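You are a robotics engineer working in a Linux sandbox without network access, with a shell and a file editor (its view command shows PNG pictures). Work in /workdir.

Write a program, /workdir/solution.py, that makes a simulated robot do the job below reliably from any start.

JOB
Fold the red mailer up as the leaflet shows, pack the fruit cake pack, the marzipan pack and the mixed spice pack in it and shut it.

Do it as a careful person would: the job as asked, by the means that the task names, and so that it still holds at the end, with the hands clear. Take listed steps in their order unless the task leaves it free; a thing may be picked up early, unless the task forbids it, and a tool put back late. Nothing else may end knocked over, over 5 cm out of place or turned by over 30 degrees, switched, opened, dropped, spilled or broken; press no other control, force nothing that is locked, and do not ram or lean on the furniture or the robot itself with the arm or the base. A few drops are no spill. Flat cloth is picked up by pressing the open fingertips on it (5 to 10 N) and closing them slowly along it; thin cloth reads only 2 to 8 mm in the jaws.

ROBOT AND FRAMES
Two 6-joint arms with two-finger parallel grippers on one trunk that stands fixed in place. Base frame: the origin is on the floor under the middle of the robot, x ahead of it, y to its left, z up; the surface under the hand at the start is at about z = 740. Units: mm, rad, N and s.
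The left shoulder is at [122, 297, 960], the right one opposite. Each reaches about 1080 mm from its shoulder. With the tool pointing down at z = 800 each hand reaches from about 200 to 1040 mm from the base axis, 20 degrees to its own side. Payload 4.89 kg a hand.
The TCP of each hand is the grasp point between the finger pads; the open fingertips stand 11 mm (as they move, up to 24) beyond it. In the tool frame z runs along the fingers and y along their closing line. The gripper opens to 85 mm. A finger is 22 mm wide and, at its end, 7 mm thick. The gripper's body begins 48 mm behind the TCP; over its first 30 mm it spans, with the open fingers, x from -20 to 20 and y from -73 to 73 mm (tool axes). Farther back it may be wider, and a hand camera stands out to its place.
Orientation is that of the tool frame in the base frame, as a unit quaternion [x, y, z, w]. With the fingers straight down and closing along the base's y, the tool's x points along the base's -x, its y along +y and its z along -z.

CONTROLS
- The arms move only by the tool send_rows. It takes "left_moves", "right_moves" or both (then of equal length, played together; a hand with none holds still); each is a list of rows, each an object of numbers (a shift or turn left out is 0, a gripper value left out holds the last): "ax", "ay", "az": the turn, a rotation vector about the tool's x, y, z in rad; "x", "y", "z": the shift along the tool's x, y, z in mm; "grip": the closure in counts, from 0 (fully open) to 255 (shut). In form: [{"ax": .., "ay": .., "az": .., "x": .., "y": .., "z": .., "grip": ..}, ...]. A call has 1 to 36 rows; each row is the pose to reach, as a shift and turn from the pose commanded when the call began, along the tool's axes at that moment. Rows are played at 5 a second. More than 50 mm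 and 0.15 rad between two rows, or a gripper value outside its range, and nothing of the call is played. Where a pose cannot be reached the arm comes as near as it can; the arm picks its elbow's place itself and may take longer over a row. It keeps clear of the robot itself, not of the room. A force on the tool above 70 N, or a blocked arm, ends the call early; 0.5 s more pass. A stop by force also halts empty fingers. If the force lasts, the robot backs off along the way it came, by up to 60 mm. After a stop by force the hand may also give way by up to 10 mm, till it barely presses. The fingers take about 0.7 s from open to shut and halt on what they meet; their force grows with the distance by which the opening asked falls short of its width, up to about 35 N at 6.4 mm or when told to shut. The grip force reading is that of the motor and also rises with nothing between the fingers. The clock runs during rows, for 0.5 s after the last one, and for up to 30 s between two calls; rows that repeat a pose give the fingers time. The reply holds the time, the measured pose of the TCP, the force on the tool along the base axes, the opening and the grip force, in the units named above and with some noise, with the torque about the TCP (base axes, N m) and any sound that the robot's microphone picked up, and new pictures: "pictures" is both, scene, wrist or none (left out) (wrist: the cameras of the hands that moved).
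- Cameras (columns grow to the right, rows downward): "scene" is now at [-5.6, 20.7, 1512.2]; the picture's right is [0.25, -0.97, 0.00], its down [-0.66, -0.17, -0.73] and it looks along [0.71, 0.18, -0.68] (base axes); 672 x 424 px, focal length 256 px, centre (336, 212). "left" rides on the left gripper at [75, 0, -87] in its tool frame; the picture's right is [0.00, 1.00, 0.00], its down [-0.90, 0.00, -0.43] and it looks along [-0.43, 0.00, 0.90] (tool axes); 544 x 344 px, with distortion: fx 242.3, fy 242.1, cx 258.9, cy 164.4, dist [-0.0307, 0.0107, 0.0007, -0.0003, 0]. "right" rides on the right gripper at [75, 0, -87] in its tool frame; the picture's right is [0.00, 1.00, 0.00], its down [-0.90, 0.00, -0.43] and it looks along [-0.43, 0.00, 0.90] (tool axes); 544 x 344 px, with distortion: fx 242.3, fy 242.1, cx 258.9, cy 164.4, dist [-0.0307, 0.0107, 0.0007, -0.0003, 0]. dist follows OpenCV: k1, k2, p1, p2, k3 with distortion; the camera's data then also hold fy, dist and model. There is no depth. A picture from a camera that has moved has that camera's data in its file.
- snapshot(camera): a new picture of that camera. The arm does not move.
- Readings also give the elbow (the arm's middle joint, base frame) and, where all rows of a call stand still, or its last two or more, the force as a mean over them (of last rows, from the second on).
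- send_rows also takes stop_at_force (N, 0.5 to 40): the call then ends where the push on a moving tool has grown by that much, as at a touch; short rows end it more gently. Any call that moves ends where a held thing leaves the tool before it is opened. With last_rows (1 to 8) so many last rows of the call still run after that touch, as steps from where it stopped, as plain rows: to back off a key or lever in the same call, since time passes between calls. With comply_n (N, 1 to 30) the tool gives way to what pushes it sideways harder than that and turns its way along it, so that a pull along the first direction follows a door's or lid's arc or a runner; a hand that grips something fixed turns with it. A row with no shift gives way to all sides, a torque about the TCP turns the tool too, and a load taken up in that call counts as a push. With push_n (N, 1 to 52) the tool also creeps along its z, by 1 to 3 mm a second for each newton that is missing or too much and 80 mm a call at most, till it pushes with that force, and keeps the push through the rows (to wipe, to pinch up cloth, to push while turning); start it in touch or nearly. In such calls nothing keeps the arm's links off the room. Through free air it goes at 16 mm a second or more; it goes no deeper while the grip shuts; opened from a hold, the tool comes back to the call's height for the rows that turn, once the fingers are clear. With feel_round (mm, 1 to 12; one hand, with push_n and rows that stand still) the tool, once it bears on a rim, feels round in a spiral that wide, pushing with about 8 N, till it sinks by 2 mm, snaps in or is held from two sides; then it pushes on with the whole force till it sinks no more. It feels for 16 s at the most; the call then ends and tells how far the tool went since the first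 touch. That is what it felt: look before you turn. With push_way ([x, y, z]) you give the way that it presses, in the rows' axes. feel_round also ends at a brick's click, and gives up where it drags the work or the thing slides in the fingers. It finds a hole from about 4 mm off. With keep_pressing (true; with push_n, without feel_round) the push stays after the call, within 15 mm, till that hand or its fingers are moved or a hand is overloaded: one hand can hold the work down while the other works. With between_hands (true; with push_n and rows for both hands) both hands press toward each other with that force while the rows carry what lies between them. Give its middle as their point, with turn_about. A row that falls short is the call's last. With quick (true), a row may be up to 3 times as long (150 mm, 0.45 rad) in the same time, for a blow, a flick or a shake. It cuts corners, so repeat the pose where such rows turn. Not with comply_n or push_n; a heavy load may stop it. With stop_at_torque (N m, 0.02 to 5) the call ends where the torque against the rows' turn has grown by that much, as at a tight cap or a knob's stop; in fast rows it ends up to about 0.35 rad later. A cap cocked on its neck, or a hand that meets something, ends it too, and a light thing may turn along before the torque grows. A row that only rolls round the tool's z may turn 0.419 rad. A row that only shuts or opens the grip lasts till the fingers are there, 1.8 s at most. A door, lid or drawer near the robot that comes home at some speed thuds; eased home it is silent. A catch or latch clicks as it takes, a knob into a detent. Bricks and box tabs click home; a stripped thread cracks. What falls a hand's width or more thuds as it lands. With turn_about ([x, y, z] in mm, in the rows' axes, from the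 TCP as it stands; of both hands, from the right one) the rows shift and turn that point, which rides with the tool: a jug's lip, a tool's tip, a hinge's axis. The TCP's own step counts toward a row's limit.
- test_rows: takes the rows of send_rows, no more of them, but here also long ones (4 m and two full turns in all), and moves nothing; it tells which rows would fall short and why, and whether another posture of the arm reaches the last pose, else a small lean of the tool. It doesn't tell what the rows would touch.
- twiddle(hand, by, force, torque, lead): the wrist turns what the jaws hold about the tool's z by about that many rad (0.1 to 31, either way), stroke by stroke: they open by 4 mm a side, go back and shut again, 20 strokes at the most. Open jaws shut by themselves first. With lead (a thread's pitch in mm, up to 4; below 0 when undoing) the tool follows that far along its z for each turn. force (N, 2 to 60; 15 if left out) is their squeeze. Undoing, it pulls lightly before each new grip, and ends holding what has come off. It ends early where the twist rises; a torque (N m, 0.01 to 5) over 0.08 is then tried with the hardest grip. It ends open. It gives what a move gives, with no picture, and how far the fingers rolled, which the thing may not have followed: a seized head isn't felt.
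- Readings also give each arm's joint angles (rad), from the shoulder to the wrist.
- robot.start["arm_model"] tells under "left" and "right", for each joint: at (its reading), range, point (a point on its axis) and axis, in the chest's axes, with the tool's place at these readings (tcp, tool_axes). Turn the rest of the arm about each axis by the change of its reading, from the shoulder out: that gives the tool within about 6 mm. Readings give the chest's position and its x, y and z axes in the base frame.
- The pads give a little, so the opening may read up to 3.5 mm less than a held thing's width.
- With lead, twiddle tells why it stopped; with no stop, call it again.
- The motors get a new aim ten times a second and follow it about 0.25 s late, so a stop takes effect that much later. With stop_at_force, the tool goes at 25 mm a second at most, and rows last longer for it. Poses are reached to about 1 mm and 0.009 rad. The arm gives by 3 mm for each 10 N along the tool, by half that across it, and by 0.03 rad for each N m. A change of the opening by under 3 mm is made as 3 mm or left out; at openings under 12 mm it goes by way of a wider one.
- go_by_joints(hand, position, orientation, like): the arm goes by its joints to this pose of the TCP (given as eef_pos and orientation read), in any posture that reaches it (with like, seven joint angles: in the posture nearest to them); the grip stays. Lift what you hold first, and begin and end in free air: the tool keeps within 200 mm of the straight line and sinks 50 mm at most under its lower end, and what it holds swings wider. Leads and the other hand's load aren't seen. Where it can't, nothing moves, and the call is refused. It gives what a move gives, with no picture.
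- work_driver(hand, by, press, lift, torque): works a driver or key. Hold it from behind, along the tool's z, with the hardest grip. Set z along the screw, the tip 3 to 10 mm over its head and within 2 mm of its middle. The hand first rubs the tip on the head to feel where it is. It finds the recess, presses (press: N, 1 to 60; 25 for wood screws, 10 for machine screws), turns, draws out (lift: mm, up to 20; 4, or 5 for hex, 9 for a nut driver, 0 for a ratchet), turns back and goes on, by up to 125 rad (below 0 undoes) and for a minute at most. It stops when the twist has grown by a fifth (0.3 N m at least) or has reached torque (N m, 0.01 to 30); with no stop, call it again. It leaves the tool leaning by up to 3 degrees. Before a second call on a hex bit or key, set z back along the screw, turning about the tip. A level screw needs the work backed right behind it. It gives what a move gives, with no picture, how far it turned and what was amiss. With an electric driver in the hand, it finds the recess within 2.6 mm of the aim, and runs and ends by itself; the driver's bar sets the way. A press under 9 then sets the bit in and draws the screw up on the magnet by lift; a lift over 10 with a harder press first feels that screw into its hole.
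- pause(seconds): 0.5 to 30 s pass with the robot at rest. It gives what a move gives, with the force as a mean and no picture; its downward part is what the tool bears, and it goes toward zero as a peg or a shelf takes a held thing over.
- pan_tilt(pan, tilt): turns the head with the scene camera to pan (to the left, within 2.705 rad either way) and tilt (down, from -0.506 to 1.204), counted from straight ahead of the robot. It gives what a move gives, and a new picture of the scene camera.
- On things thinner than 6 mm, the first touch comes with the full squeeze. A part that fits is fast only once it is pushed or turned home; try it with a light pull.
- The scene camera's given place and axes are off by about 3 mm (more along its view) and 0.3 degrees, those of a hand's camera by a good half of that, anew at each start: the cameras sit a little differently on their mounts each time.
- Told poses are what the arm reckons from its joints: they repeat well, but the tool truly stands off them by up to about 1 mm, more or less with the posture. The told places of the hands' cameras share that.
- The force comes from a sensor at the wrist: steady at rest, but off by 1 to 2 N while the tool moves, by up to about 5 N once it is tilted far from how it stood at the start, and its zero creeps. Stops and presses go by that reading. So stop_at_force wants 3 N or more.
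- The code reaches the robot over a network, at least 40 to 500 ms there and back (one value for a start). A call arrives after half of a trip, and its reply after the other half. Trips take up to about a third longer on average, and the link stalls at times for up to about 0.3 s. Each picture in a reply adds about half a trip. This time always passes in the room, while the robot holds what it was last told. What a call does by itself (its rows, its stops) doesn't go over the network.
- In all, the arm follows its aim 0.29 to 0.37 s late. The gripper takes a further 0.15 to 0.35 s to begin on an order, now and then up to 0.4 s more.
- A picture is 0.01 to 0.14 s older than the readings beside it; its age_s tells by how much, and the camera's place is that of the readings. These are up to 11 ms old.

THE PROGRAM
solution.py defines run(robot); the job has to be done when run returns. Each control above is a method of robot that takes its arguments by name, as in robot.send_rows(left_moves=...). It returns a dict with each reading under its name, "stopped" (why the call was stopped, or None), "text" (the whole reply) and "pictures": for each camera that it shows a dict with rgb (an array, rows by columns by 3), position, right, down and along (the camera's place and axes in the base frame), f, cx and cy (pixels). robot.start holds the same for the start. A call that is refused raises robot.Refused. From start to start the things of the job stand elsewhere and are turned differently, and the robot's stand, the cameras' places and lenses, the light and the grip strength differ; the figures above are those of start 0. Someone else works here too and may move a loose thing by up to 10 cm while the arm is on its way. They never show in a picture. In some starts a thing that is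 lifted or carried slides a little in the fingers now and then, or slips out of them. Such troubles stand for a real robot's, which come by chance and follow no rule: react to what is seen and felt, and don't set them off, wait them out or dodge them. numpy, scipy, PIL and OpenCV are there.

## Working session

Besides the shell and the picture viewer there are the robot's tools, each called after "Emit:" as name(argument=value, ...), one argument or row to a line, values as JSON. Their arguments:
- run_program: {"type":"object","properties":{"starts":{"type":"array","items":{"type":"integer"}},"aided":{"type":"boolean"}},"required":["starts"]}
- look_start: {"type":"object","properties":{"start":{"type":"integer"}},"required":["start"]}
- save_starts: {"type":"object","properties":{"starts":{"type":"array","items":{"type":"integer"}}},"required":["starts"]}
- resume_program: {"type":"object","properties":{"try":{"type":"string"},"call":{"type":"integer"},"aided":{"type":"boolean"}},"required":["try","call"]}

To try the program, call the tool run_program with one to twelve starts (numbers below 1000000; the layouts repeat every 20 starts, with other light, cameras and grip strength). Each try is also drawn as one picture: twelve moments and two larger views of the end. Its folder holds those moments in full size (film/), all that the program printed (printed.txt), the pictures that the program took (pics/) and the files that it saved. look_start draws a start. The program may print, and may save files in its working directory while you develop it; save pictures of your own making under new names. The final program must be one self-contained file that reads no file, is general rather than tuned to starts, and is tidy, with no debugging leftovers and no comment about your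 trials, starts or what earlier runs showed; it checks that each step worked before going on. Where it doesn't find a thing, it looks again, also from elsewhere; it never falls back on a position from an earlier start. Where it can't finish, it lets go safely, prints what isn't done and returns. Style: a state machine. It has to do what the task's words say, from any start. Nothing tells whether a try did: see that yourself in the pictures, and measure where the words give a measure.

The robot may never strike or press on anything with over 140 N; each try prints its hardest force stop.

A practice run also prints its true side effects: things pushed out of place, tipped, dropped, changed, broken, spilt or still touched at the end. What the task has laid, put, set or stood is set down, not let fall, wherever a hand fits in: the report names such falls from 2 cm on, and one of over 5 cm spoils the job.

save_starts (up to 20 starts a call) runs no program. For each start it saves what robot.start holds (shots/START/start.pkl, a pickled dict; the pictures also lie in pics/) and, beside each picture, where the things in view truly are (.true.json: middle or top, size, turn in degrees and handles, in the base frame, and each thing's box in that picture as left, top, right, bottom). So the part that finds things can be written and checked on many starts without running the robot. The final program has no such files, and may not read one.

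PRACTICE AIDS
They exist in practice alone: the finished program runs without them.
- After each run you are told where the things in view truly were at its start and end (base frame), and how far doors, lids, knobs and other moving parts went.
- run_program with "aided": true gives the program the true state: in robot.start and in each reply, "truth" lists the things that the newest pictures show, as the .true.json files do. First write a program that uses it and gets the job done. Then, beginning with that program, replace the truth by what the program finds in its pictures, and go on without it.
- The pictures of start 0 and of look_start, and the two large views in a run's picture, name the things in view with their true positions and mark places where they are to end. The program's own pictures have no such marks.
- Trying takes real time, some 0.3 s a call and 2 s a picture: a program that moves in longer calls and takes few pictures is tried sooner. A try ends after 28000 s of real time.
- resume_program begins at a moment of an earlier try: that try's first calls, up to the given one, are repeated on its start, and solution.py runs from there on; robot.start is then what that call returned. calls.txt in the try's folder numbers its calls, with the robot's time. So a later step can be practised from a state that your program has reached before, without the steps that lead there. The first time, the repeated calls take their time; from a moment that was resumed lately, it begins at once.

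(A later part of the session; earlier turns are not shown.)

```bash
cd /workdir; cat src/a_rig.py src/b_model.py
```

```text
"""Folds the red mailer, packs the three packs in it and shuts it.

Card springs back, so each crease is folded well past its angle while the other hand holds the mailer down.
The mailer is found by fitting a model of its panels to the pictures, before and after every step.
"""
import re
from collections import Counter

import cv2
import numpy as np
from scipy.spatial.transform import Rotation

HANDS = ("left", "right")
UP = np.array([0.0, 0.0, 1.0])
TABLE = 740.0
TIP = 23.5      # the shut fingertips stand this far beyond the TCP
FACE = 11.0     # half the width of a finger
BACK = 7.0      # thickness of a fingertip
SHUT, OPEN = 255.0, 0.0


class Setback(Exception):
    """A step went wrong and has to be begun again."""


class Trouble(Exception):
    """The job cannot be finished."""


def vec(*parts):
    return np.array(parts, float)


def unit(v):
    v = np.asarray(v, float)
    return v / np.linalg.norm(v)


def wrap(angle, period=360.0):
    return (angle + period / 2) % period - period / 2


def heading(angle):
    return vec(np.cos(np.radians(angle)), np.sin(np.radians(angle)), 0.0)


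def bearing(v):
    return float(np.degrees(np.arctan2(v[1], v[0])))


def level(v):
    return unit([v[0], v[1], 0.0])


def turn(axis, angle):
    x, y, z = unit(axis)
    cross = np.array([[0.0, -z, y], [z, 0.0, -x], [-y, x, 0.0]])
    return np.eye(3) + np.sin(np.radians(angle)) * cross + (1.0 - np.cos(np.radians(angle))) * cross @ cross


def turn_between(first, second):
    return Rotation.from_matrix(first.T @ second).as_rotvec()


def tool(camera, lean=None, tilt=0.0):
    """Tool axes: fingers down with the camera towards `camera`, then tilted so that the wrist goes towards `lean`."""
    x = level(camera)
    axes = np.column_stack([x, np.cross(-UP, x), -UP])
    return axes if lean is None else turn(np.cross(UP, lean), tilt) @ axes


def aiming(fingers, camera):
    """Tool axes with the fingers along one direction and the camera as near to another as can be."""
    x = unit(camera - fingers * (camera @ fingers))
    return np.column_stack([x, np.cross(fingers, x), fingers])


def other(hand):
    return "right" if hand == "left" else "left"


def side_of(hand):
    return 1.0 if hand == "right" else -1.0


def counts(width):
    return float(np.clip(255.0 * (1.0 - width / 85.0), OPEN, SHUT))


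def draw_back(width):
    """How far the fingertips stand behind their shut place at this opening."""
    return 57.2 - np.sqrt(57.5 ** 2 - (width / 2 - 5.5) ** 2)


class Pose:
    """Where the shut fingertips are to be, the tool's axes and, if it is to change, the grip."""

    def __init__(self, tip, axes, grip=None):
        self.tip, self.axes, self.grip = np.array(tip, float), axes, grip

    @property
    def tcp(self):
        return self.tip - TIP * self.axes[:, 2]

    @property
    def wrist(self):
        return self.tip - 300 * self.axes[:, 2]

    def moved(self, shift):
        return Pose(self.tip + shift, self.axes, self.grip)

    def backed(self, distance):
        return self.moved(-distance * self.axes[:, 2])

    def gripping(self, grip):
        return Pose(self.tip, self.axes, grip)

    def turned(self, point, axis, angle):
        rotation = turn(axis, angle)
        return Pose(point + rotation @ (self.tip - point), rotation @ self.axes, self.grip)

    def towards(self, goal, share):
        swing = Rotation.from_rotvec(turn_between(self.axes, goal.axes) * share).as_matrix()
        return Pose(self.tip + (goal.tip - self.tip) * share, self.axes @ swing, goal.grip)


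class Arm:
    """Joint model of one arm, used to tell what it can reach."""

    def __init__(self, model, chest):
        joints = [i for i, (low, high) in enumerate(model["range"]) if high > low]
        self.zero = np.array(model["at"])[joints]
        self.limits = np.array(model["range"])[joints]
        self.points = np.array(model["point"])[joints] + chest
        self.spins = np.array([unit(model["axis"][i]) for i in joints])
        self.tcp = np.array(model["tcp"]) + chest
        self.axes = Rotation.from_matrix(np.array(model["tool_axes"]).T).as_matrix()
        self.foot = self.points[0] * vec(1, 1, 0)

    def forward(self, angles):
        rotation, shift, points, spins = np.eye(3), np.zeros(3), [], []
        steps = Rotation.from_rotvec(self.spins * (angles - self.zero)[:, None]).as_matrix()
        for point, spin, step in zip(self.points, self.spins, steps):
            points.append(rotation @ point + shift)
            spins.append(rotation @ spin)
            shift = shift + rotation @ (point - step @ point)
            rotation = rotation @ step
        return rotation @ self.tcp + shift, rotation @ self.axes, np.array(points), np.array(spins)

    def solve(self, pose):
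        """Joint angles for a pose, or None if there are none."""
        angles = self.zero.copy()
        limits = self.limits.copy()
        limits[-1] = (-9.0, 9.0)
        for _ in range(40):
            tcp, axes, points, spins = self.forward(angles)
            error = np.r_[pose.tcp - tcp, 300 * Rotation.from_matrix(pose.axes @ axes.T).as_rotvec()]
            if np.linalg.norm(error) < 0.3:
                angles[-1] = wrap(angles[-1], 2 * np.pi)
                return angles
            jacobian = np.vstack([np.cross(spins, tcp - points).T, 300 * spins.T])
            step = jacobian.T @ np.linalg.solve(jacobian @ jacobian.T + 25 * np.eye(6), error)
            angles = np.clip(angles + step * min(1.0, 0.4 / np.abs(step).max()), *limits.T)
        return None

    def reaches(self, pose, bend=0.3):
        """Tells whether the arm takes this pose with its elbow still bent and its wrist clear of its own foot."""
        if not 330 < np.linalg.norm((pose.wrist - self.foot)[:2]) < 1050:
            return False
        angles = self.solve(pose)
        return angles is not None and angles[2] > bend and abs(angles[-1]) < self.limits[-1, 1] - 0.12

    def raised(self, pose, height):
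        """The pose lifted to that height, and drawn towards the foot as far as the arm's length demands."""
        pose = pose.moved(UP * max(0.0, height - pose.tip[2]))
        options = (pose.moved(level(self.foot - pose.tip) * back) for back in range(0, 200, 25))
        return next((option for option in options if self.reaches(option, 0.25)), pose)


class Rig:
    """Moves the hands through poses given in the base frame."""

    def __init__(self, robot):
        self.robot = robot
        self.reply = robot.start
        chest = np.array(robot.start["chest position"], float)
        self.arm = {hand: Arm(robot.start["arm_model"][hand], chest) for hand in HANDS}
        self.aim = {hand: self.measured(hand) for hand in HANDS}
        self.clicks = 0

    def measured(self, hand):
        axes = Rotation.from_quat(self.reply[hand + "_orientation"]).as_matrix()
        return Pose(np.array(self.reply[hand + "_eef_pos"]) + TIP * axes[:, 2], axes)

    def force(self, hand):
        return np.array(self.reply[hand + "_ft_force"], float)

    def width(self, hand):
        return float(self.reply[hand + "_gripper_width"])

    def trim(self, hand):
        """Corrects the record of the commanded pose of a hand that is at rest in free air."""
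        aim, now = self.aim[hand], self.measured(hand)
        self.aim[hand] = Pose(now.tip if np.linalg.norm(now.tip - aim.tip) > 1.5 else aim.tip,
                              now.axes if np.linalg.norm(turn_between(aim.axes, now.axes)) > 0.007 else aim.axes)

    def _row(self, hand, pose):
        start = self.aim[hand]
        values = np.r_[start.axes.T @ (pose.tcp - start.tcp), turn_between(start.axes, pose.axes)]
        row = {name: float(value) for name, value in zip(("x", "y", "z", "ax", "ay", "az"), values)}
        if pose.grip is not None:
            row["grip"] = pose.grip
        return row

    def _rows(self, paths, step, swing):
        rows = []
        now = {hand: self.aim[hand] for hand in paths}
        for index in range(max(len(path) for path in paths.values())):
            goal = {hand: path[min(index, len(path) - 1)] for hand, path in paths.items()}
            count = max(max(np.linalg.norm(goal[hand].tip - now[hand].tip) / step,
                            np.linalg.norm(turn_between(now[hand].axes, goal[hand].axes)) / swing)
                        for hand in paths)
            count = max(1, int(np.ceil(count - 1e-6)))
            rows += [{hand: now[hand].towards(goal[hand], k / count) for hand in paths} for k in range(1, count + 1)]
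            now = goal
        return rows

    def play(self, paths, step=45.0, swing=0.14, dwell=0, pictures=None, loose=False, **options):
        """Plays a list of poses for each hand. Tells whether the end was reached without the touch that was asked for.

        With `loose`, card is expected to come and go between the fingers, and the move goes on after that.
        """
        rows = self._rows(paths, step, swing)
        rows += rows[-1:] * dwell
        slips = 0
        while rows:
            count = 1
            while count < min(36, len(rows)) and all(
                    np.linalg.norm(turn_between(self.aim[hand].axes, rows[count][hand].axes)) < 2.8 for hand in paths):
                count += 1
            part, rows = rows[:count], rows[count:]
            call = {hand + "_moves": [self._row(hand, row[hand]) for row in part] for hand in paths}
            if pictures and not rows:
                call["pictures"] = pictures
            self.reply = self.robot.send_rows(**call, **options)
            text = self.reply["text"]
            self.clicks += text.count("click")
            if self.reply["stopped"]:
                self.aim = {hand: self.measured(hand) for hand in HANDS}
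                slip = re.search(r"stopped in row (\d+).*held thing left", text)
                if slip and loose and slips < 8:
                    rows, slips = part[max(0, int(slip[1]) - 2):] + rows, slips + 1
                    continue
                if "stop_at_force" in options and not slip:
                    return False
                raise Setback(self.reply["stopped"])
            for hand in paths:
                last, now = part[-1][hand], self.measured(hand)
                self.aim[hand] = Pose(now.tip if "push_n" in options else last.tip, last.axes)
                if f"{hand} hand out of reach" in text and np.linalg.norm(now.tip - self.aim[hand].tip) > 8:
                    self.aim[hand] = now
                    raise Setback(f"the {hand} hand fell short")
        return True

    def push(self, hand, way, force, *poses, **options):
        """Goes through the poses, or stands still, while pushing that way with that force."""
        way = (self.aim[hand].axes.T @ way).tolist()
        return self.move(hand, *(poses or [self.aim[hand]]), push_n=force, push_way=way, **options)

    def move(self, hand, *poses, **options):
        return self.play({hand: poses}, **options)

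    def reach(self, hand, *poses, **options):
        """Goes through poses that end in free air."""
        self.move(hand, *poses, **options)
        self.trim(hand)

    def route(self, hand, goal, height):
        """Poses that lead to the goal at that height over the table, rolling the way that the wrist allows."""
        arm = self.arm[hand]
        first, last = (arm.raised(pose, TABLE + height) for pose in (self.aim[hand], goal))
        start, end = arm.solve(first), arm.solve(last)
        between = []
        if start is not None and end is not None and np.abs(end - start)[3:].max() > 1.0:
            between = [Pose(first.towards(last, share).tip, arm.forward(start + (end - start) * share)[1])
                       for share in (0.25, 0.5, 0.75)]
        return [first.gripping(goal.grip), *between, last, goal]

    def wait(self, seconds):
        self.reply = self.robot.pause(seconds=seconds)


def mirrored(outline):
    return outline + [(-u, v) for u, v in outline[::-1]]


def blank_panels():
    """The flat mailer: for each panel its parent, a point on its crease, the crease's axis and its outline.

    u runs along the front wall to the right, v from the middle of the base towards the lid.
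    """
    panels = {
        "base": (None, (0, 0), (1, 0), mirrored([(93.4, -58.9), (93.4, 58.9)])),
        "front wall": ("base", (0, -58.9), (-1, 0), mirrored([(90, -116.2), (90, -58.9)])),
        "back wall": ("base", (0, 58.9), (1, 0), mirrored([(90, 58.9), (90, 117)])),
        "lid": ("back wall", (0, 117), (1, 0), mirrored([(82, 117), (82, 231.6)])),
        "tuck flap": ("lid", (0, 231.6), (1, 0), mirrored([(76, 231.6), (76, 268), (71, 279), (60, 283.5)])),
    }
    right_half = {
        "front ear": ("front wall", [(90, -62), (143.5, -62), (143.5, -98.5), (119, -112), (90, -114.2)]),
        "back ear": ("back wall", [(90, 62), (143.5, 62), (143.5, 99), (119, 112.5), (90, 115)]),
        "outer wall": ("base", [(93.4, -60), (151.5, -60), (151.5, 60), (93.4, 60)]),
        "wall top": ("outer wall", [(151.5, -56), (158.2, -56), (158.2, 56), (151.5, 56)]),
        "inner wall": ("wall top", [(158.2, -55.7), (212.7, -53), (212.7, 53), (158.2, 55.7)]),
        "lid wing": ("lid", [(82, 120), (94, 124), (108, 136), (120, 152), (129.5, 168), (129.5, 208), (82, 225)]),
    }
    for side, sign in (("right ", 1), ("left ", -1)):
        for name, (parent, outline) in right_half.items():
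            panels[side + name] = (side + parent if parent in right_half else parent,
                                   (sign * outline[0][0], 0), (0, -sign), [(sign * u, v) for u, v in outline])
    return panels


PANELS = blank_panels()
CARD = 3.0
HALF_LENGTH, HALF_WIDTH, WALL_HEIGHT = 93.4, 58.9, 58.1


class Mailer:
    """The mailer's place on the table and how far each crease is folded, in degrees."""

    def __init__(self, centre, yaw, folds=None):
        self.centre, self.yaw = np.array(centre, float), yaw
        self.folds = dict.fromkeys(PANELS, 0.0) | (folds or {})
        self.axes = turn(UP, yaw)
        self.frames = {"base": (self.axes, self.centre + UP * CARD / 2)}

    def placed(self, centre, yaw):
        return Mailer(centre, yaw, self.folds)

    def folded(self, folds):
        return Mailer(self.centre, self.yaw, self.folds | folds)

    def at(self, u, v, height=0.0):
        return self.centre + self.axes @ vec(u, v, height)

    def way(self, u, v):
        return self.axes @ unit([u, v, 0.0])

    def frame(self, name):
        """Rotation and shift that take a panel from the flat blank to its place."""
        if name not in self.frames:
            parent, point, axis, _ = PANELS[name]
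            rotation, shift = self.frame(parent)
            point, fold = vec(*point, 0.0), turn([*axis, 0.0], self.folds[name])
            self.frames[name] = rotation @ fold, shift + rotation @ (point - fold @ point)
        return self.frames[name]

    def point(self, name, u, v):
        rotation, shift = self.frame(name)
        return shift + rotation @ vec(u, v, 0.0)

    def sheets(self):
        """Each panel's corners and its half thickness as a vector."""
        frames = [self.frame(name) for name in PANELS]
        return [(np.array(panel[3]) @ rotation[:, :2].T + shift, rotation[:, 2] * CARD / 2)
                for panel, (rotation, shift) in zip(PANELS.values(), frames)]

    def corners(self):
        return [corners for corners, _ in self.sheets()]

    def local(self, point):
        return (self.axes.T @ (point - self.centre))[:2]

    def touching(self, name, u, v, axes, gap=0.0):
        """Pose in which the shut fingertips touch the outside of a panel at that point of the blank."""
        outside = -self.frame(name)[0][:, 2]
        reach = FACE * abs(axes[:, 0] @ outside) + BACK * abs(axes[:, 1] @ outside)
        return Pose(self.point(name, u, v) + outside * (CARD / 2 + reach + gap), axes)


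CAKE, MARZIPAN, SPICE = "fruit cake pack", "marzipan pack", "mixed spice pack"
PACK_SIZES = {CAKE: (96.0, 44.0, 30.0), MARZIPAN: (72.0, 34.0, 18.0), SPICE: (56.0, 36.0, 20.0)}


class Pack:
    """A pack, with the middle of its underside and the bearing of its length."""

    def __init__(self, name, foot, yaw):
        self.name, self.foot, self.yaw = name, np.array(foot, float), yaw
        self.size = PACK_SIZES[name]
        self.radius = np.hypot(*self.size[:2]) / 2

    def sheets(self):
        """The corners of its top and its sides."""
        signs = np.array([(u, v, w) for w in (0, 1) for u, v in ((1, 1), (1, -1), (-1, -1), (-1, 1))])
        corners = self.foot + (signs * self.size * vec(0.5, 0.5, 1.0)) @ turn(UP, self.yaw).T
        sides = [[i, (i + 1) % 4, (i + 1) % 4 + 4, i + 4] for i in range(4)]
        return [(corners[face], np.zeros(3)) for face in [[4, 5, 6, 7], *sides]]
```

```bash
cd /workdir; cat src/c_see.py src/d_cell.py
```

```text
CELL = 5.0
PLAN_ORIGIN = vec(100.0, -700.0)
PLAN = PLAN_ORIGIN + CELL * np.stack(np.meshgrid(np.arange(290), np.arange(390), indexing="ij"), axis=-1)


def ramp(values, low, high):
    return np.clip((values - low) / (high - low), 0.0, 1.0).astype(np.float32)


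def sample(image, pixels):
    return cv2.remap(image, pixels.astype(np.float32), None, cv2.INTER_LINEAR)


def disc(radius):
    return cv2.getStructuringElement(cv2.MORPH_ELLIPSE, (2 * radius + 1, 2 * radius + 1))


def paint(canvas, polygons):
    for polygon in polygons:
        cv2.fillConvexPoly(canvas, np.round(polygon * 16).astype(np.int32), 1, cv2.LINE_8, 4)
    return canvas


def footprint(polygons):
    """The cells of the plan that lie under these polygons."""
    return paint(np.zeros(PLAN.shape[:2], np.uint8), [((p[:, :2] - PLAN_ORIGIN) / CELL)[:, ::-1] for p in polygons])


def room(cells):
    """For each cell of the plan, how far it is to the nearest one that is not among these."""
    return cv2.distanceTransform(cells.astype(np.uint8), cv2.DIST_L2, 5) * CELL


def distance_to(point):
    return np.linalg.norm(PLAN - point[:2], axis=-1)


def lookup(plan, points):
    index = np.round((np.asarray(points)[..., :2] - PLAN_ORIGIN) / CELL).astype(int)
    index = np.clip(index, 0, np.array(plan.shape) - 1)
    return plan[index[..., 0], index[..., 1]]


def blobs(cells, least, most=np.inf):
    """The connected patches of the plan with an area in that range, largest first."""
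    count, labels, stats, _ = cv2.connectedComponentsWithStats(cells.astype(np.uint8), connectivity=4)
    areas = stats[:, cv2.CC_STAT_AREA] * CELL ** 2
    return [labels == i for i in sorted(range(1, count), key=lambda i: -areas[i]) if least <= areas[i] <= most]


class View:
    """A picture with its camera, sorted by colour. Colours are judged against the wood of the table."""

    def __init__(self, picture):
        self.position = np.array(picture["position"], float)
        self.axes = np.array([picture[name] for name in ("right", "down", "along")], float)
        self.focal = vec(picture["f"], picture.get("fy") or picture["f"])
        self.middle = vec(picture["cx"], picture["cy"])
        self.radial = list(picture.get("dist", (0.0, 0.0)))[:2]
        image = cv2.GaussianBlur(np.asarray(picture["rgb"], np.float32), (0, 0), 0.6) + 4
        self.shape, light = image.shape[:2], image.max(axis=2)
        green, blue = np.log(image[..., 1] / image[..., 0]), np.log(image[..., 2] / image[..., 1])
        wood = (abs(green + 0.37) < 0.23) & (abs(blue + 0.66) < 0.33) & (light > 70)
        green -= np.median(green[wood]) if wood.sum() > 500 else -0.29
        blue -= np.median(blue[wood]) if wood.sum() > 500 else -0.43
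        red = ramp(green, -0.22, -0.58)
        spice = ramp(green, 0.2, 0.52) * ramp(blue, 0.34, 0.24)
        robot = ((light < 0.33 * np.percentile(light, 70)) & (red < 0.5) & (spice < 0.5)) | (green + blue > 1.05)
        robot = cv2.dilate(cv2.morphologyEx(robot.astype(np.uint8), cv2.MORPH_OPEN, disc(2)), disc(2))
        pale = ramp(green + blue, 0.1, 0.32) * (1 - spice) * (1 - robot)
        self.layers = {
            "robot": robot.astype(np.float32), "red": red, "pale": pale, "seen": np.ones_like(red),
            "wood": ((abs(green) < 0.2) & (abs(blue + 0.03) < 0.2) & (robot == 0)).astype(np.float32),
            CAKE: np.maximum(pale, red * cv2.morphologyEx(pale, cv2.MORPH_CLOSE, disc(self.shape[1] // 40))),
            MARZIPAN: ramp(blue, -0.14, -0.42) * ramp(green, -0.25, -0.1), SPICE: spice}
        for name in (MARZIPAN, SPICE):
            self.layers[name] = cv2.morphologyEx(self.layers[name], cv2.MORPH_CLOSE, disc(3))

    def project(self, points):
        local = (points - self.position) @ self.axes.T
        flat = local[..., :2] / np.maximum(local[..., 2:], 20.0)
        square = np.minimum((flat ** 2).sum(axis=-1, keepdims=True), 2.0)
        return self.middle + self.focal * flat * (1 + self.radial[0] * square + self.radial[1] * square ** 2)

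    def plan(self, layer, height):
        """A layer of the picture, laid out on the plan as if all of it were at that height."""
        points = np.dstack([PLAN, np.full(PLAN.shape[:2], height)])
        return sample(self.layers[layer], self.project(points)) > 0.5

    def faces(self, sheets):
        """The corners in the picture of those sides of the sheets that are turned to the camera."""
        lifts = np.array([normal * np.sign(normal @ (self.position - corners[0])) for corners, normal in sheets])
        sizes = [len(corners) for corners, _ in sheets]
        return self.project(np.vstack([corners for corners, _ in sheets]) + np.repeat(lifts, sizes, axis=0))


class Outline:
    """Fits a thing made of flat sheets to the outline that its colour makes in some views.

    `sheets` gives, for a vector of values, each sheet's corners and its half thickness as a vector.
    """

    def __init__(self, views, layer, sheets, values, spread):
        self.views, self.layer, self.sheets = views, layer, sheets
        self.expected, self.values, self.spread = np.array(values, float), np.array(values, float), np.array(spread, float)
        self.gains = [view.layers[layer] - (1 - view.layers[layer]) * (1 - view.layers["robot"]) for view in views]
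        parts = [corners for corners, _ in sheets(self.values)]
        self.breaks = np.cumsum([len(corners) for corners in parts])[:-1]
        marks = []
        for index, (corners, start) in enumerate(zip(parts, [0, *self.breaks])):
            for i, k in zip(range(len(corners)), np.roll(range(len(corners)), -1)):
                count = max(1, int(np.linalg.norm(corners[k] - corners[i]) / 6))
                marks += [(index, start + i, start + k, (n + 0.5) / count) for n in range(count)]
        *ends, self.share = np.array(marks).T
        self.owner, self.first, self.second = np.array(ends, int)
        self.support = 0.0

    def _cover(self, view, pixels):
        return paint(np.zeros(view.shape, np.uint8), np.split(np.clip(pixels, -2000, 2000), self.breaks))

    def overlap(self, values):
        """The area, in mm squared, that shows the thing's colour where the thing would be, less that which does not."""
        sheets = self.sheets(values)
        total = 0.0
        for view, gain in zip(self.views, self.gains):
            cover = self._cover(view, view.faces(sheets))
            scale = min(2.5, np.linalg.norm(sheets[0][0][0] - view.position) / view.focal[0])
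            total += cv2.mean(gain, cover)[0] * cv2.countNonZero(cover) * scale ** 2
        return total - 40 * np.sum(((values - self.expected) / self.spread) ** 2)

    def choose(self, index, options):
        trials = np.tile(self.values, (len(options), 1))
        trials[:, index] = options
        self.values = max(trials, key=self.overlap)

    def climb(self, steps):
        """Changes one value at a time, by these steps, for as long as the overlap grows."""
        best = self.overlap(self.values)
        for _ in range(12):
            before = best
            for step in np.vstack([np.diag(steps), -np.diag(steps)]):
                score = self.overlap(self.values + step) if step.any() else best
                if score > best:
                    best, self.values = score, self.values + step
            if best == before:
                break

    def _marks(self, pixels):
        return pixels[self.first] + (pixels[self.second] - pixels[self.first]) * self.share[:, None]

    def _edges(self, view, pixels, reach):
        """For the marks on the outline: which have an edge of the colour near them, its direction and its distance."""
        marks, along = self._marks(pixels), pixels[self.second] - pixels[self.first]
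        normals = along[:, ::-1] * (1, -1) / (np.linalg.norm(along, axis=1, keepdims=True) + 1e-9)
        middles = np.array([part.mean(axis=0) for part in np.split(pixels, self.breaks)])
        normals *= np.sign(((marks - middles[self.owner]) * normals).sum(axis=1, keepdims=True))
        beyond = marks[:, None] + normals[:, None] * vec(2.0, 4.0)[:, None]
        outer = ((sample(self._cover(view, pixels).astype(np.float32), beyond).max(axis=1) < 0.5)
                 & np.all((marks > 4) & (marks < np.array(view.shape[::-1]) - 5), axis=1))
        offsets = np.arange(-reach - 2, reach + 2.1, 0.5)
        line = marks[:, None] + normals[:, None] * offsets[:, None]
        colour, robot = (sample(view.layers[name], line) for name in (self.layer, "robot"))
        within, inside, outside, clear = colour[:, :-7], colour[:, 3:-4], colour[:, 4:-3], colour[:, 7:]
        edge = (within > 0.5) & (inside >= 0.5) & (outside < 0.5) & (clear < 0.5) & (robot[:, 7:] < 0.3)
        places = np.where(edge, offsets[3:-4] + 0.5 * (inside - 0.5) / np.maximum(inside - outside, 1e-6), np.inf)
        distance = places[np.arange(len(marks)), np.abs(places).argmin(axis=1)]
        found = outer & np.isfinite(distance)
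        return found, normals[found], distance[found], np.sum(outer & (robot.max(axis=1) < 0.3) | found)

    def refine(self, reaches=(10, 8, 6, 4, 3, 3)):
        """Draws the outline onto the edges. Each picture may shift a little, as its camera's place is not exact."""
        count = len(self.values)
        shifts = np.zeros((len(self.views), 2))
        for reach in reaches:
            versions = [self.sheets(self.values + step) for step in np.vstack([np.zeros(count), 0.2 * np.eye(count)])]
            doubt = np.r_[self.spread, np.full(shifts.size, 0.4)]
            matrix = np.diag(doubt ** -2.0)
            pull = np.r_[self.expected - self.values, -shifts.ravel()] / doubt ** 2
            close = wanted = 0
            for index, view in enumerate(self.views):
                pixels = [view.faces(sheets) + shifts[index] for sheets in versions]
                found, normals, distance, visible = self._edges(view, pixels[0], reach)
                slopes = np.zeros((len(distance), len(doubt)))
                for k, moved in enumerate(pixels[1:]):
                    slopes[:, k] = (self._marks(moved - pixels[0])[found] * normals).sum(axis=1) / 0.2
                slopes[:, count + 2 * index:count + 2 * index + 2] = normals
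                weights = 1 / (1 + (3 * distance / reach) ** 2)
                matrix += slopes.T @ (slopes * weights[:, None])
                pull += slopes.T @ (weights * distance)
                close, wanted = close + np.sum(np.abs(distance) < 2), wanted + visible
            change = np.linalg.solve(matrix, pull)
            self.values, shifts = self.values + change[:count], shifts + change[count:].reshape(-1, 2)
            self.support = close / max(wanted, 0.1 * len(self.share))


def fit_mailer(views, guess, creases=(), doubtful=(), anywhere=False):
    """The mailer as the views show it, and the share of its outline that they bear out.

    The `creases` are measured near the guess, the `doubtful` ones over their whole range.
    """
    names = [*doubtful, *(name for name in creases if name not in doubtful)]

    def mailer(values):
        return guess.placed((*values[:2], guess.centre[2]), values[2]).folded(dict(zip(names, values[3:])))

    spread = [60, 60, 40] + [30 if name in doubtful else 10 for name in names]
    outline = Outline(views, "red", lambda values: mailer(values).sheets(),
                      [*guess.centre[:2], guess.yaw, *(guess.folds[name] for name in names)], spread)
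    for size in (32, 12) if anywhere else (12,):
        outline.climb([size, size, size / 2.5] + [0] * len(names))
    for index, name in list(enumerate(doubtful, 3)) * 2:
        outline.choose(index, np.arange(-50, 115, 10) if name == "lid" else np.arange(-10, 115, 10))
    outline.climb([5, 5, 2] + [6] * len(names))
    outline.refine()
    return mailer(outline.values), outline.support


def find_blank(views):
    """The flat mailer, wherever it lies, and the share of its outline that the views bear out."""
    patches = [patch for view in views for patch in blobs(view.plan("red", TABLE), 30000)]
    if not patches:
        return None, 0.0
    patch = max(patches, key=np.sum)
    middle = vec(*PLAN[patch].mean(axis=0), TABLE)
    trials = [Mailer(middle - 55 * heading(yaw + 90), yaw) for yaw in range(-180, 180, 6)]
    best = max(trials, key=lambda box: np.sum(footprint(box.corners()) & patch))
    return fit_mailer(views, best, anywhere=True)


def find_pack(views, name, area, height=TABLE):
    """The pack of that name, if the views show it standing on that part of the plan at that height."""
    length, width, tall = PACK_SIZES[name]
    best, best_support = None, 0.5
    for view in views:
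        cells = view.plan(name, height + tall / 2) & area
        for patch in blobs(cells, 0.4 * length * width, 3.2 * length * width)[:3]:
            outline = Outline(views, name, lambda values: Pack(name, (*values[:2], height), values[2]).sheets(),
                              [*PLAN[patch].mean(axis=0), 0.0], [30, 30, 1000])
            outline.choose(2, np.arange(-90, 90, 15))
            outline.climb([4, 4, 6])
            outline.refine((6, 4, 3, 3))
            if outline.support > best_support:
                best, best_support = Pack(name, (*outline.values[:2], height), outline.values[2]), outline.support
    return best


class Table:
    """The table top on the plan: how far each cell is from its edge, and from what stands on it besides the job."""

    def __init__(self, views):
        bare = np.any([view.plan("wood", TABLE) for view in views], axis=0)
        bare = cv2.morphologyEx(bare.astype(np.uint8), cv2.MORPH_OPEN, disc(3))
        patches = blobs(bare, 30000)
        if not patches:
            raise Trouble("the table is not in sight")
        hull = cv2.convexHull(PLAN[np.any(patches, axis=0)].astype(np.float32))[:, 0]
        self.inside = room(footprint([hull]))
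        middle, (first, second), angle = cv2.minAreaRect(hull)
        self.back = heading(angle + 90 * (second < first))[:2]
        self.back *= np.sign(self.back @ middle)
        self.depth = (hull @ self.back).max()
        pale = np.any([view.plan("pale", TABLE) for view in views], axis=0) & (bare == 0) & (self.inside > 30)
        standing = blobs(cv2.morphologyEx(pale.astype(np.uint8), cv2.MORPH_CLOSE, disc(2)), 16000)
        shapes = [cv2.convexHull(PLAN[patch].astype(np.float32))[:, 0] for patch in standing]
        self.clear = room(footprint(shapes) == 0)


FRONT_FACING = -79.0    # the mailer's yaw at which both arms get at it alike
LID_TO_RIGHT = 165.0    # its yaw while the back wall is folded


def own_side(hand):
    return heading(FRONT_FACING) * side_of(hand)


def leaning(way, tilt):
    """Tool axes that lean out that way, with the camera on the upper side."""
    return tool(-way, way, tilt)


def arc(length, out, angle):
    return length * (out * np.cos(np.radians(angle)) + UP * np.sin(np.radians(angle)))


class Workplace:
    """What is known of the table and the things on it, and the looks that keep it up to date."""

    def __init__(self, robot):
        self.rig = Rig(robot)
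        self.table = self.box = self.spot = self.held = None
        self.packs = {}
        self.springy = []    # creases that have been bent and are not locked
        self.expected = {}   # creases that are being worked, with the angles at which they should come to rest

    def suits(self, hand, pose, bend=0.3):
        """Tells whether the arm reaches this pose, and keeps off the leaflet and the wall behind the table in it."""
        arm, table = self.rig.arm[hand], self.table
        if lookup(table.clear, pose.wrist) < 110 or not arm.reaches(pose, bend):
            return False
        return (arm.forward(arm.solve(pose))[2][:, :2] @ table.back).max() < table.depth - 140

    def lookout(self, hand, distance=200.0):
        """Pose from which the hand's camera has the whole mailer in view."""
        home = level(self.rig.arm[hand].foot - self.box.centre)
        for tilt in (60, 45, 30):
            for share in np.linspace(0.0, 1.0, 7):
                out = unit(own_side(hand) * (1 - share) + home * share)
                pose = Pose(self.box.centre + out * distance * tilt / 60 + UP * (140 + distance - tilt),
                            leaning(out, tilt), OPEN)
                if self.suits(hand, pose, 0.5):
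                    return pose
        return self.resting(hand)

    def resting(self, hand):
        return Pose(self.rig.arm[hand].foot + vec(430, 60 * side_of(hand), TABLE + 260), tool(vec(-1, 0, 0)))

    def make_way(self, hand):
        if np.linalg.norm(self.rig.aim[hand].tip - self.resting(hand).tip) > 20:
            self.rig.reach(hand, *self.rig.route(hand, self.resting(hand), 230))

    def views(self, reply=None):
        return [View(picture) for picture in (reply or self.rig.reply)["pictures"].values()]

    def look(self, poses, height=200.0, pictures="both"):
        """Takes each of these hands to its pose, and gives the views from there."""
        rig = self.rig
        rig.play({hand: rig.route(hand, pose, height) for hand, pose in poses.items()}, dwell=2, pictures=pictures)
        for hand in poses:
            rig.trim(hand)
        return self.views()

    def measure(self, views, anywhere=False):
        """Fits the mailer to the views. Tells whether they bear the fit out."""
        box, support = fit_mailer(views, self.box.folded(self.expected), self.springy, list(self.expected), anywhere)
        if support < 0.7:
            return False
        self.box, self.springy, self.expected = box, list(dict.fromkeys([*self.springy, *self.expected])), {}
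        return True

    def observe(self, hands=HANDS):
        """Measures the mailer's place and creases anew, from farther back if need be."""
        for distance in (200.0, 290.0):
            views = self.look({hand: self.lookout(hand, distance) for hand in hands})
            if self.measure(views) or self.measure(views, anywhere=True):
                return views
        raise Setback("the mailer is not made out")

    def spot_pack(self, name, views, near=None):
        """Looks for a pack on the table, near a point if one is given. Tells whether it is found."""
        area = (self.table.inside > 0) & (self.table.clear > 0)
        pack = find_pack(views, name, area if near is None else area & (distance_to(near) < 170))
        if pack is not None:
            self.packs[name] = pack
        return pack is not None

    def search(self, name):
        """Looks over the table for a pack, from one place after another."""
        self.packs.pop(name, None)
        for hand, x, y in (("left", 700, 600), ("right", 620, -120), ("left", 760, 250), ("left", 560, 100),
                           ("left", 860, 500), ("right", 800, -200)):
            home = level(self.rig.arm[hand].foot - vec(x, y, 0))
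            pose = Pose((x, y, TABLE + 280), tool(home, home, 10), OPEN)
            if self.suits(hand, pose):
                self.make_way(other(hand))
                if self.spot_pack(name, self.look({hand: pose}, 280)):
                    return
        raise Trouble(f"the {name} is nowhere to be seen")
```

```bash
cd /workdir; cat src/e_fold.py src/f_pack.py
```

```text
# Angle of the back wall, and how far from its crease the finger bears.
BACK_PATH = ((26, 180), (48, 172), (62, 150), (74, 105), (86, 60), (98, 46), (112, 46), (126, 46), (140, 46), (153, 46))
# Angle of an ear, how far its wall gives, and the tilt and swing of the tool.
EAR_PATH = ((0, 0, 45, 0), (25, 5, 45, 0), (50, 8, 45, 0), (75, 8, 42, 5), (100, 4, 38, 10), (120, -3, 34, 15),
            (140, -7, 30, 20), (158, -9, 28, 22))
# Distances of the inner and the outer pad from the middle of the mailer, and their height.
ROLL_PATH = ((180, 240, 86), (135, 195, 97), (100, 160, 106), (86, 146, 110), (65, 125, 97), (59, 119, 75),
             (57.5, 115, 61.5), (59, 110, 52), (61, 103, 41), (66, 98, 30), (72, 97, 23), (78, 96, 17))


class Folder(Workplace):
    """The moves that fold the mailer into a tray."""

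    def holding(self, hand, box, u, v, tilt):
        """Pose for pressing on the base, leaning to the hand's own side."""
        for swing in (0, 15, 30, 45):
            out = turn(UP, -swing * side_of(hand)) @ own_side(hand)
            pose = Pose(box.at(u, v, CARD + FACE * np.sin(np.radians(tilt))), leaning(out, tilt), SHUT)
            if self.suits(hand, pose, 0.5):
                return pose
        return None

    def bear_down(self, hand, pose, force, way=-UP):
        """Presses on from just above the pose and keeps pressing."""
        self.rig.push(hand, way, force, keep_pressing=True, dwell=1)
        if abs(self.rig.measured(hand).tip[2] - pose.tip[2]) > 9:
            raise Setback(f"the {hand} hand did not come down on the mailer")

    def hold(self, hand, pose, force):
        if pose is None:
            raise Setback(f"the {hand} hand cannot reach the mailer")
        rig = self.rig
        rig.reach(hand, *rig.route(hand, pose.backed(130).moved(UP * 20), 0), pose.moved(UP * 20), pose.moved(UP * 4))
        self.bear_down(hand, pose, force)

    def hold_base(self, hand):
        self.hold(hand, self.holding(hand, self.box, side_of(hand) * 22, -3, 35), 25)

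    def let_go(self, hand):
        self.rig.reach(hand, self.rig.aim[hand].moved(UP * 35), step=20)
        self.rig.reach(hand, self.rig.aim[hand].backed(130))

    def prise(self, hand, hinge, out, length, axes, force):
        """Lifts a flat flap by the friction on its edge until its crease takes a set, and comes down before the edge."""
        rig = self.rig
        start = Pose(hinge + out * (length + FACE + 6), axes, SHUT)
        rig.reach(hand, *rig.route(hand, start.moved(UP * 15), 120), start.moved(UP * 3))
        if lookup(self.table.inside, start.tip) > 25:
            rig.push(hand, -UP, 5, dwell=3)
            start = rig.aim[hand].moved(UP * 0.6)
        rig.move(hand, start)
        rig.push(hand, -out, force, dwell=8)
        for low, high in ((0, 12), (12, 32), (32, 54)):
            now = rig.aim[hand].moved(-arc(length, out, low))
            rig.push(hand, -arc(1.0, out, low * 1.4), force,
                     *[now.moved(arc(length, out, angle)) for angle in np.linspace(low, high, 7)[1:]])
        rig.reach(hand, Pose((*start.tip[:2], rig.aim[hand].tip[2]), axes).moved(out * 8), start.moved(UP * 12 + out * 8))

    def front_wall_plan(self, box):
        """The hand that folds the front wall, its axes, and the other hand's pose. None if they cannot reach."""
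        out = box.way(0, -1)
        for hand in HANDS:
            sign = 1.0 if box.way(1, 0) @ own_side(hand) > 0 else -1.0
            holder = out @ own_side(hand) > -0.3 and self.holding(other(hand), box, -22 * sign, 30, 45)
            if not holder or level(holder.axes[:, 2]) @ out < -0.35:
                continue
            for camera in (out, -out):
                places = ((-22 * sign, -140, 0), (35 * sign, -140, 0), (35 * sign, -28, 45))
                if all(self.suits(hand, Pose(box.at(*place), tool(camera))) for place in places) and self.pinches([box]):
                    return hand, tool(camera), holder
        return None

    def fold_front_wall(self, hand, axes):
        rig, box, out = self.rig, self.box, self.box.way(0, -1)
        side = box.way(1, 0) @ own_side(hand)
        hinge = box.at(40 * side, -HALF_WIDTH)
        line = [(66, 3), (54, 3), (47, 14), (38, 24), (20, 34), (0, 38)]
        path = [Pose(hinge + out * (ahead + FACE) + UP * height, axes, SHUT) for ahead, height in line]
        bend = [box.folded({"front wall": angle}).point("front wall", 40 * side, -HALF_WIDTH - 44)
                for angle in (105, 122, 140, 158)]
        path += [Pose(point + out * (FACE + 1) + UP, axes) for point in bend]
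        if box.folds["front wall"] < 16:
            self.prise(hand, box.at(-22 * np.sign(side), -HALF_WIDTH), out, 57.3, axes, 16)
        else:
            rig.reach(hand, *rig.route(hand, path[0].moved(UP * 10), 120))
        rig.move(hand, *path, step=15)
        rig.wait(4.0)
        rig.reach(hand, *path[-2:-7:-1], path[-6].moved(out * 15 + UP * 60))

    def drag(self, shift):
        """Draws the flat mailer along by pressing on it. It follows the finger about half way."""
        rig, home = self.rig, level(self.rig.arm["left"].foot - self.box.centre)
        pose = Pose(self.box.at(0, 45, CARD + FACE * np.sin(np.radians(25))) - shift / 2, tool(home, home, 25), SHUT)
        self.hold("left", pose, 14)
        rig.push("left", -UP, 14, rig.aim["left"].moved(2 * shift), step=12)
        self.let_go("left")

    def pinches(self, stages):
        """Poses in which the left hand takes the mailer by its front wall through these places, if it can."""
        arm = self.rig.arm["left"]

        def pinch(stage, sign, tilt=0.0, lift=0.0):
            pose = Pose(stage.at(0, -HALF_WIDTH, 18), tool(stage.way(sign, 0)))
            return pose.turned(stage.at(0, -HALF_WIDTH), stage.way(1, 0), tilt).moved(UP * lift)

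        for sign in (1, -1):
            path = [pinch(stages[0], sign), pinch(stages[0], sign, 0, 1), *(pinch(stage, sign, 24, 9) for stage in stages),
                    pinch(stages[-1], sign, 8, 3), pinch(stages[-1], sign)]
            if all(arm.reaches(pose) for pose in path) and np.abs(np.diff([arm.solve(p)[-1] for p in path])).max() < 2:
                return path
        return None

    def take_front_wall(self, pose):
        rig, box = self.rig, self.box
        above = pose.moved(box.way(0, -1) * 32 * np.cos(np.radians(box.folds["front wall"]))).gripping(counts(56))
        rig.reach("left", *rig.route("left", above.moved(UP * 70), 240), above.moved(UP * 52))
        if not rig.move("left", above.moved(UP * 20), pose, stop_at_force=8):
            raise Setback("the fingers did not get over the front wall")
        rig.move("left", pose.gripping(SHUT), dwell=4, loose=True)
        if not 0.8 < rig.width("left") < 7:
            raise Setback("the front wall is not in the fingers")

    def leave_front_wall(self):
        now = self.rig.aim["left"].gripping(counts(50))
        away = now.moved(self.box.way(0, -1) * 6)
        self.rig.reach("left", now, away, away, away.moved(UP * 80), loose=True)

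    def carry(self, stages):
        """Carries the mailer by its front wall through as many of these places as the wrist allows."""
        for count in range(len(stages), 1, -1):
            path = self.pinches(stages[:count])
            if path:
                break
        else:
            raise Trouble("the left hand cannot carry the mailer")
        self.take_front_wall(path[0])
        self.rig.move("left", *path[1:4], step=25, swing=0.11)
        self.box = stages[count - 1]
        self.rig.move("left", *path[4:], step=25, swing=0.11)
        self.leave_front_wall()

    def crease_back_wall(self):
        """The right hand pins the back wall while the left one lifts the base against it."""
        rig, box = self.rig, self.box
        out, across = box.way(0, 1), box.way(1, 0)
        front, back = (box.at(0, v, CARD / 2) for v in (-HALF_WIDTH, HALF_WIDTH))
        self.take_front_wall(Pose(box.at(0, -HALF_WIDTH, 18), tool(across)))
        self.hold("right", Pose(box.at(0, 104, CARD + FACE * np.sin(np.radians(50))), tool(out, out, 50), SHUT), 30)
        start = rig.aim["left"]
        path = [start.turned(front, across, angle * 0.65).turned(back, across, -angle) for angle in range(0, 85, 7)]
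        rig.move("left", *path, step=20)
        rig.wait(4.0)
        rig.move("left", *path[-2:6:-1], step=25)
        self.let_go("right")
        rig.reach("right", rig.aim["right"].moved(out * 110))
        rig.move("left", *path[6::-1], step=25)
        self.leave_front_wall()

    def fold_back_wall(self):
        """Presses the back wall over from behind, beginning at the lid."""
        rig, box, out = self.rig, self.box, self.box.way(0, 1)
        axes = tool(out, out, 50)
        path = [box.folded({"back wall": angle, "lid": 0.0}).touching("back wall", 0, HALF_WIDTH + radius, axes)
                for angle, radius in BACK_PATH]
        rig.reach("right", *rig.route("right", Pose(box.at(0, 300, 70), axes, SHUT), 200))
        self.hold("left", self.holding("left", box, 0, -3, 31), 35)
        rig.move("right", *path, step=12)
        rig.wait(4.0)
        rig.reach("right", *path[-2:-6:-1], path[-5].moved(out * 45), path[-5].moved(out * 150 + UP * 40), step=25)
        self.let_go("left")

    def fold_ear(self, hand, end):
        """Folds an ear well past square, so that it springs back to square."""
        rig, box, side = self.rig, self.box, side_of(hand)
        ear, wall, sign = f"{hand} {end} ear", f"{end} wall", 1.0 if end == "back" else -1.0
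        out, path = box.way(side, 0), []
        for angle, give, tilt, swing in EAR_PATH:
            axes = leaning(turn(UP, -swing * side * (end == "back")) @ out, tilt)
            bent = box.folded({ear: angle, wall: box.folds[wall] + give})
            path.append(bent.touching(ear, side * 131, sign * (HALF_WIDTH + 22), axes))
        outside = path[0].moved(box.way(0, sign) * 34 - out * 6).gripping(SHUT)
        rig.reach(hand, outside.moved(out * 60 + UP * 70), outside.moved(out * 25), outside)
        rig.move(hand, *path, step=15)
        rig.wait(4.0)
        rig.reach(hand, *path[-2:2:-1], path[3].moved(out * 50 + UP * 20), step=25)

    def raise_side(self, hand):
        """Stands an outer wall up against the ears."""
        rig, box, side = self.rig, self.box, side_of(hand)
        out, hinge = box.way(side, 0), box.at(side * HALF_LENGTH, 0)
        axes = leaning(out, 45)
        path = [Pose(hinge + out * ahead + UP * 9.5, axes, SHUT) for ahead in (140, 89)]
        path += [Pose(hinge + UP * CARD / 2 + arc(82, out, angle) - axes[:, 0] * FACE, axes) for angle in range(24, 106, 9)]
        if box.point(f"{hand} inner wall", side * 212.7, 0)[2] < TABLE + 13:
            self.prise(hand, hinge + out * WALL_HEIGHT, out, 61.2, tool(-out), 11)
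        rig.reach(hand, path[0])
        rig.move(hand, *path[1:], step=9)
        rig.wait(2.0)
        rig.reach(hand, *path[-2:-6:-1], path[-5].moved(out * 35), path[-5].moved(out * 70 + UP * 60), step=25)

    def square_walls(self, hand):
        """Bears on both ears of one side and draws them together, which stands the front and back walls up."""
        rig, box, side = self.rig, self.box, side_of(hand)
        pose = Pose(box.at(side * 88, 0, 66 - draw_back(80)), tool(box.way(-side, 0)), counts(80))
        rig.reach(hand, *rig.route(hand, pose.moved(UP * 25), 200))
        rig.reach(hand, pose.moved(UP * 4), pose, dwell=2, loose=True)
        rig.push(hand, -UP, 10, dwell=2, loose=True)
        rig.push(hand, -UP, 18, rig.aim[hand].gripping(counts(66)), dwell=2, keep_pressing=True, loose=True)

    def straddle(self, hand, inner, outer, height):
        """Pose, leaning to the front, with the pads that far from the middle and their low corners that high."""
        box, opening = self.box, outer - inner
        axes = tool(box.way(0, -1), box.way(0, -1), 40)
        corner = box.at(side_of(hand) * (inner + outer) / 2, 20, height)
        return Pose(corner - FACE * axes[:, 0] + axes[:, 2] * draw_back(opening), axes, counts(opening))

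    def roll_side(self, hand):
        """Rolls an inner wall over the ears and presses it down until its tabs click. Tells whether they did.

        The hand then keeps hold of the wall.
        """
        rig, clicks = self.rig, self.rig.clicks
        path = [self.straddle(hand, *stage) for stage in ROLL_PATH]
        rig.reach(hand, *rig.route(hand, path[0], 170))
        rig.move(hand, *path[1:4], step=12, loose=True)
        rig.move(hand, *path[4:], step=5, loose=True)
        for height in (12, 8, 14, 8):
            pinch = self.straddle(hand, 86.5, 93.5, height)
            rig.move(hand, pinch.gripping(SHUT), dwell=7, loose=True)
            rig.move(hand, *[pinch.gripping(counts(14))] * 2, pinch, dwell=3, loose=True)
            for _ in range(3):
                rig.push(hand, -UP, 52, dwell=6, loose=True)
                if rig.clicks > clicks:
                    rig.push(hand, -UP, 15, rig.aim[hand].gripping(SHUT), keep_pressing=True, dwell=3, loose=True)
                    return True
            rig.reach(hand, rig.aim[hand].moved(UP * 32).gripping(counts(26)), step=12, dwell=2, loose=True)
        return False

    def release(self, hand, opening):
        rig = self.rig
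        rig.move(hand, rig.aim[hand].moved(UP * 2).gripping(counts(opening)), dwell=3, loose=True)
        rig.reach(hand, rig.measured(hand).backed(30).moved(UP * 70), loose=True)


# For each pack: where it is set down in the mailer, where it is pushed from there, and its turn.
STOWAGE = {SPICE: ((24, -12), (52, -12), 90), MARZIPAN: ((-14, 0), (-14, 32), 0), CAKE: ((-22, -15), (-22, -15), 0)}


class Grasp:
    """A way to hold a pack: where the camera points seen from its length, and the tilt towards the camera."""

    def __init__(self, hand, camera, tilt):
        self.hand, self.camera, self.tilt = hand, camera, tilt

    def span(self, pack):
        return pack.size[1] if self.camera % 180 == 0 else pack.size[0]

    def opening(self, pack):
        return min(85.0, self.span(pack) + 26)

    def pose(self, pack):
        """The pose in which the fingertips stand beside the pack. The cake is held high, to clear the front wall."""
        camera, tilt = heading(pack.yaw + self.camera), np.radians(self.tilt)
        axes = tool(camera, camera, self.tilt)
        height = (19.0 if pack.name == CAKE and not self.tilt else 6.0) + FACE * np.sin(tilt)
        tips = pack.foot + UP * height - camera * np.tan(tilt) * (pack.size[2] - height) / 2
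        return Pose(tips + axes[:, 2] * draw_back(self.span(pack)), axes)


class Packer(Workplace):
    """The moves that handle the packs."""

    def grasps(self, pack, for_packing=False):
        """The grasps that the arms can take, the better ones first."""
        hands = sorted(HANDS, key=lambda hand: np.linalg.norm(self.rig.arm[hand].foot - pack.foot))
        ways = [(0, 180)] if for_packing or pack.name == CAKE else [(0, 180), (90, 270)]
        neighbours = room(footprint([other_pack.sheets()[0][0] for other_pack in self.packs.values()
                                     if other_pack.name != pack.name]) == 0)
        for tilt in (0,) if for_packing else (0, 20, 32, 42):
            for cameras in ways:
                for hand in hands:
                    home = self.rig.arm[hand].foot - pack.foot
                    camera = max(cameras, key=lambda angle: heading(pack.yaw + angle) @ home)
                    grasp = Grasp(hand, camera, tilt)
                    pose = grasp.pose(pack)
                    fingers = [pose.tip + pose.axes[:, 1] * sign * (grasp.opening(pack) / 2 + 4) for sign in (1, -1)]
                    if lookup(neighbours, fingers).min() >= 15 and all(
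                            self.suits(hand, pose.moved(UP * lift), bend) for lift, bend in ((0, 0.35), (70, 0.2))):
                        yield grasp

    def take(self, name, grasp):
        """Looks at a pack from close by, and picks it up gently."""
        rig, hand, before = self.rig, grasp.hand, self.packs[name]
        self.make_way(other(hand))
        hover = rig.arm[hand].raised(grasp.pose(before), TABLE + 110).gripping(counts(grasp.opening(before)))
        views = self.look({hand: hover}, 240 if self.box.folds["back wall"] > 20 else 130, "wrist")
        if not self.spot_pack(name, views, before.foot):
            self.search(name)
            raise Setback(f"the {name} was not where it had been")
        pack = self.packs[name]
        pack.yaw = before.yaw + wrap(pack.yaw - before.yaw, 180)
        if np.linalg.norm(pack.foot - before.foot) > 30 or abs(pack.yaw - before.yaw) > 25:
            raise Setback(f"the {name} has been moved")
        pose, span = grasp.pose(pack), grasp.span(pack)
        rig.move(hand, pose.moved(UP * 55), pose.moved(UP * 32))
        if not rig.move(hand, pose, step=8, stop_at_force=5):
            raise Setback(f"the fingers met the {name}")
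        rig.move(hand, pose.gripping(counts(span - 2.4)), dwell=5)
        if abs(rig.width(hand) - span) > 3 or rig.reply[hand + "_finger_force"] < 2:
            rig.move(hand, pose.gripping(counts(grasp.opening(pack))), dwell=3)
            raise Setback(f"the {name} is not in the fingers")
        self.held = pack, grasp
        rig.move(hand, pose.moved(UP * 36), step=15)

    def still_held(self):
        if self.held and self.rig.reply[self.held[1].hand + "_finger_force"] < 1.5:
            self.held = None
        return self.held is not None

    def set_down(self, place):
        """Lowers the pack from over that place until it stands, and lets go of it."""
        if not self.still_held():
            raise Setback(f"the {place.name} has slipped out")
        rig, grasp = self.rig, self.held[1]
        pose = grasp.pose(place)
        rig.move(grasp.hand, pose.moved(UP * 26), step=25)
        rig.move(grasp.hand, pose.moved(-UP * 0.5), step=5, stop_at_force=4)
        now = rig.aim[grasp.hand]
        if now.tip[2] > pose.tip[2] + 14:
            raise Setback(f"something is under the {place.name}")
        rig.move(grasp.hand, now.gripping(counts(grasp.span(place) + 5)), dwell=3)
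        self.held, self.packs[place.name] = None, place
        rig.reach(grasp.hand, pose.moved(UP * 30), pose.moved(UP * 68), step=25)

    def put(self, place):
        """Carries the pack, low over the table, to another place on it."""
        hand, pose = self.held[1].hand, self.held[1].pose(place)
        lift = 36 if self.box.folds["front wall"] < 20 else 70
        self.rig.move(hand, *self.rig.route(hand, pose.moved(UP * lift), pose.tip[2] + lift - TABLE), step=35)
        self.set_down(place)

    def parking(self, pack, grasp, free):
        """The nearest of the free places at which the pack can be set down, and picked up again for packing."""
        arm, free = self.rig.arm[grasp.hand], free - pack.radius
        for other_pack in self.packs.values():
            if other_pack.name != pack.name:
                free = np.minimum(free, distance_to(other_pack.foot) - 125)
        cells = PLAN[(free > 0) & (distance_to(arm.foot) < 850) & (distance_to(arm.foot) > 450)][::3]
        costs = np.linalg.norm(cells - pack.foot[:2], axis=1) + 0.5 * np.linalg.norm(cells - self.spot[:2], axis=1)
        for cell in cells[np.argsort(costs)][::5][:40]:
            place = Pack(pack.name, (*cell, TABLE), bearing(arm.foot[:2] - cell) - grasp.camera)
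            if self.suits(grasp.hand, grasp.pose(place), 0.5) and any(self.grasps(place, for_packing=True)):
                return place
        return None

    def park(self, name, free):
        for grasp in self.grasps(self.packs[name]):
            place = self.parking(self.packs[name], grasp, free)
            if place:
                self.take(name, grasp)
                self.put(place)
                return
        raise Trouble(f"the {name} cannot be moved to a free place")

    def stow(self, name, grasp):
        """Takes a pack round the side of the mailer, under the lid's flaps, and sets it on the floor."""
        self.take(name, grasp)
        rig, box, hand = self.rig, self.box, grasp.hand
        (u, v), _, crosswise = STOWAGE[name]
        camera = box.way(0, -1) if crosswise else box.way(side_of(hand), 0)
        place = Pack(name, box.at(u, v, CARD), bearing(camera) - grasp.camera)
        pose = grasp.pose(place)
        far, deep = box.local(self.packs[name].foot)
        side = np.sign(far)

        def over(at_u, at_v, lift):
            return pose.moved(box.at(at_u, at_v, lift) - place.foot)

        if abs(far) < 230:
            rig.move(hand, rig.aim[hand].moved(box.at(side * 230, deep) - box.at(far, deep)), step=35)
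        rig.move(hand, *rig.route(hand, over(side * 190, -45, 36), 0), over(side * 165, -45, 70), over(u, -45, 70),
                 over(u, v, 70), step=35)
        self.set_down(place)

    def nudge(self, hand, name):
        """Pushes a pack along the floor, to where the open fingers would not fit between it and the wall."""
        rig, box, pack = self.rig, self.box, self.packs[name]
        start, goal, crosswise = STOWAGE[name]
        way = box.way(*np.subtract(goal, start))
        opening, reach = (0, BACK) if crosswise else (26, FACE)
        behind = way * (pack.size[1] / 2 + reach) - UP * 5
        first = Pose(pack.foot - behind - way * 5, tool(box.way(0, -1)), counts(opening))
        last = first.moved(way * (5 + way @ (box.at(*goal) - pack.foot)))
        rig.reach(hand, *[first.moved(UP * 66)] * 4, first.moved(UP * 26))
        if rig.move(hand, first, step=5, stop_at_force=4):
            rig.move(hand, last, last, last.moved(-way * 4), step=7)
        rig.reach(hand, rig.aim[hand].moved(UP * 66), step=25)

    def overlook(self, hand):
        """Views of the mailer's floor from straight above."""
        rig, box = self.rig, self.box
        now = rig.aim[hand]
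        rig.move(hand, now.moved(box.way(0, -1) * max(0.0, box.local(now.tip)[1] + 45)))
        return self.look({hand: Pose(box.at(0, -45, 170), tool(box.way(side_of(hand), 0)), OPEN)}, 170)

    def inside(self, name, views):
        """The pack, if the views show it on the floor of the mailer."""
        return find_pack(views, name, footprint(self.box.corners()[:1]) > 0, TABLE + CARD)
```

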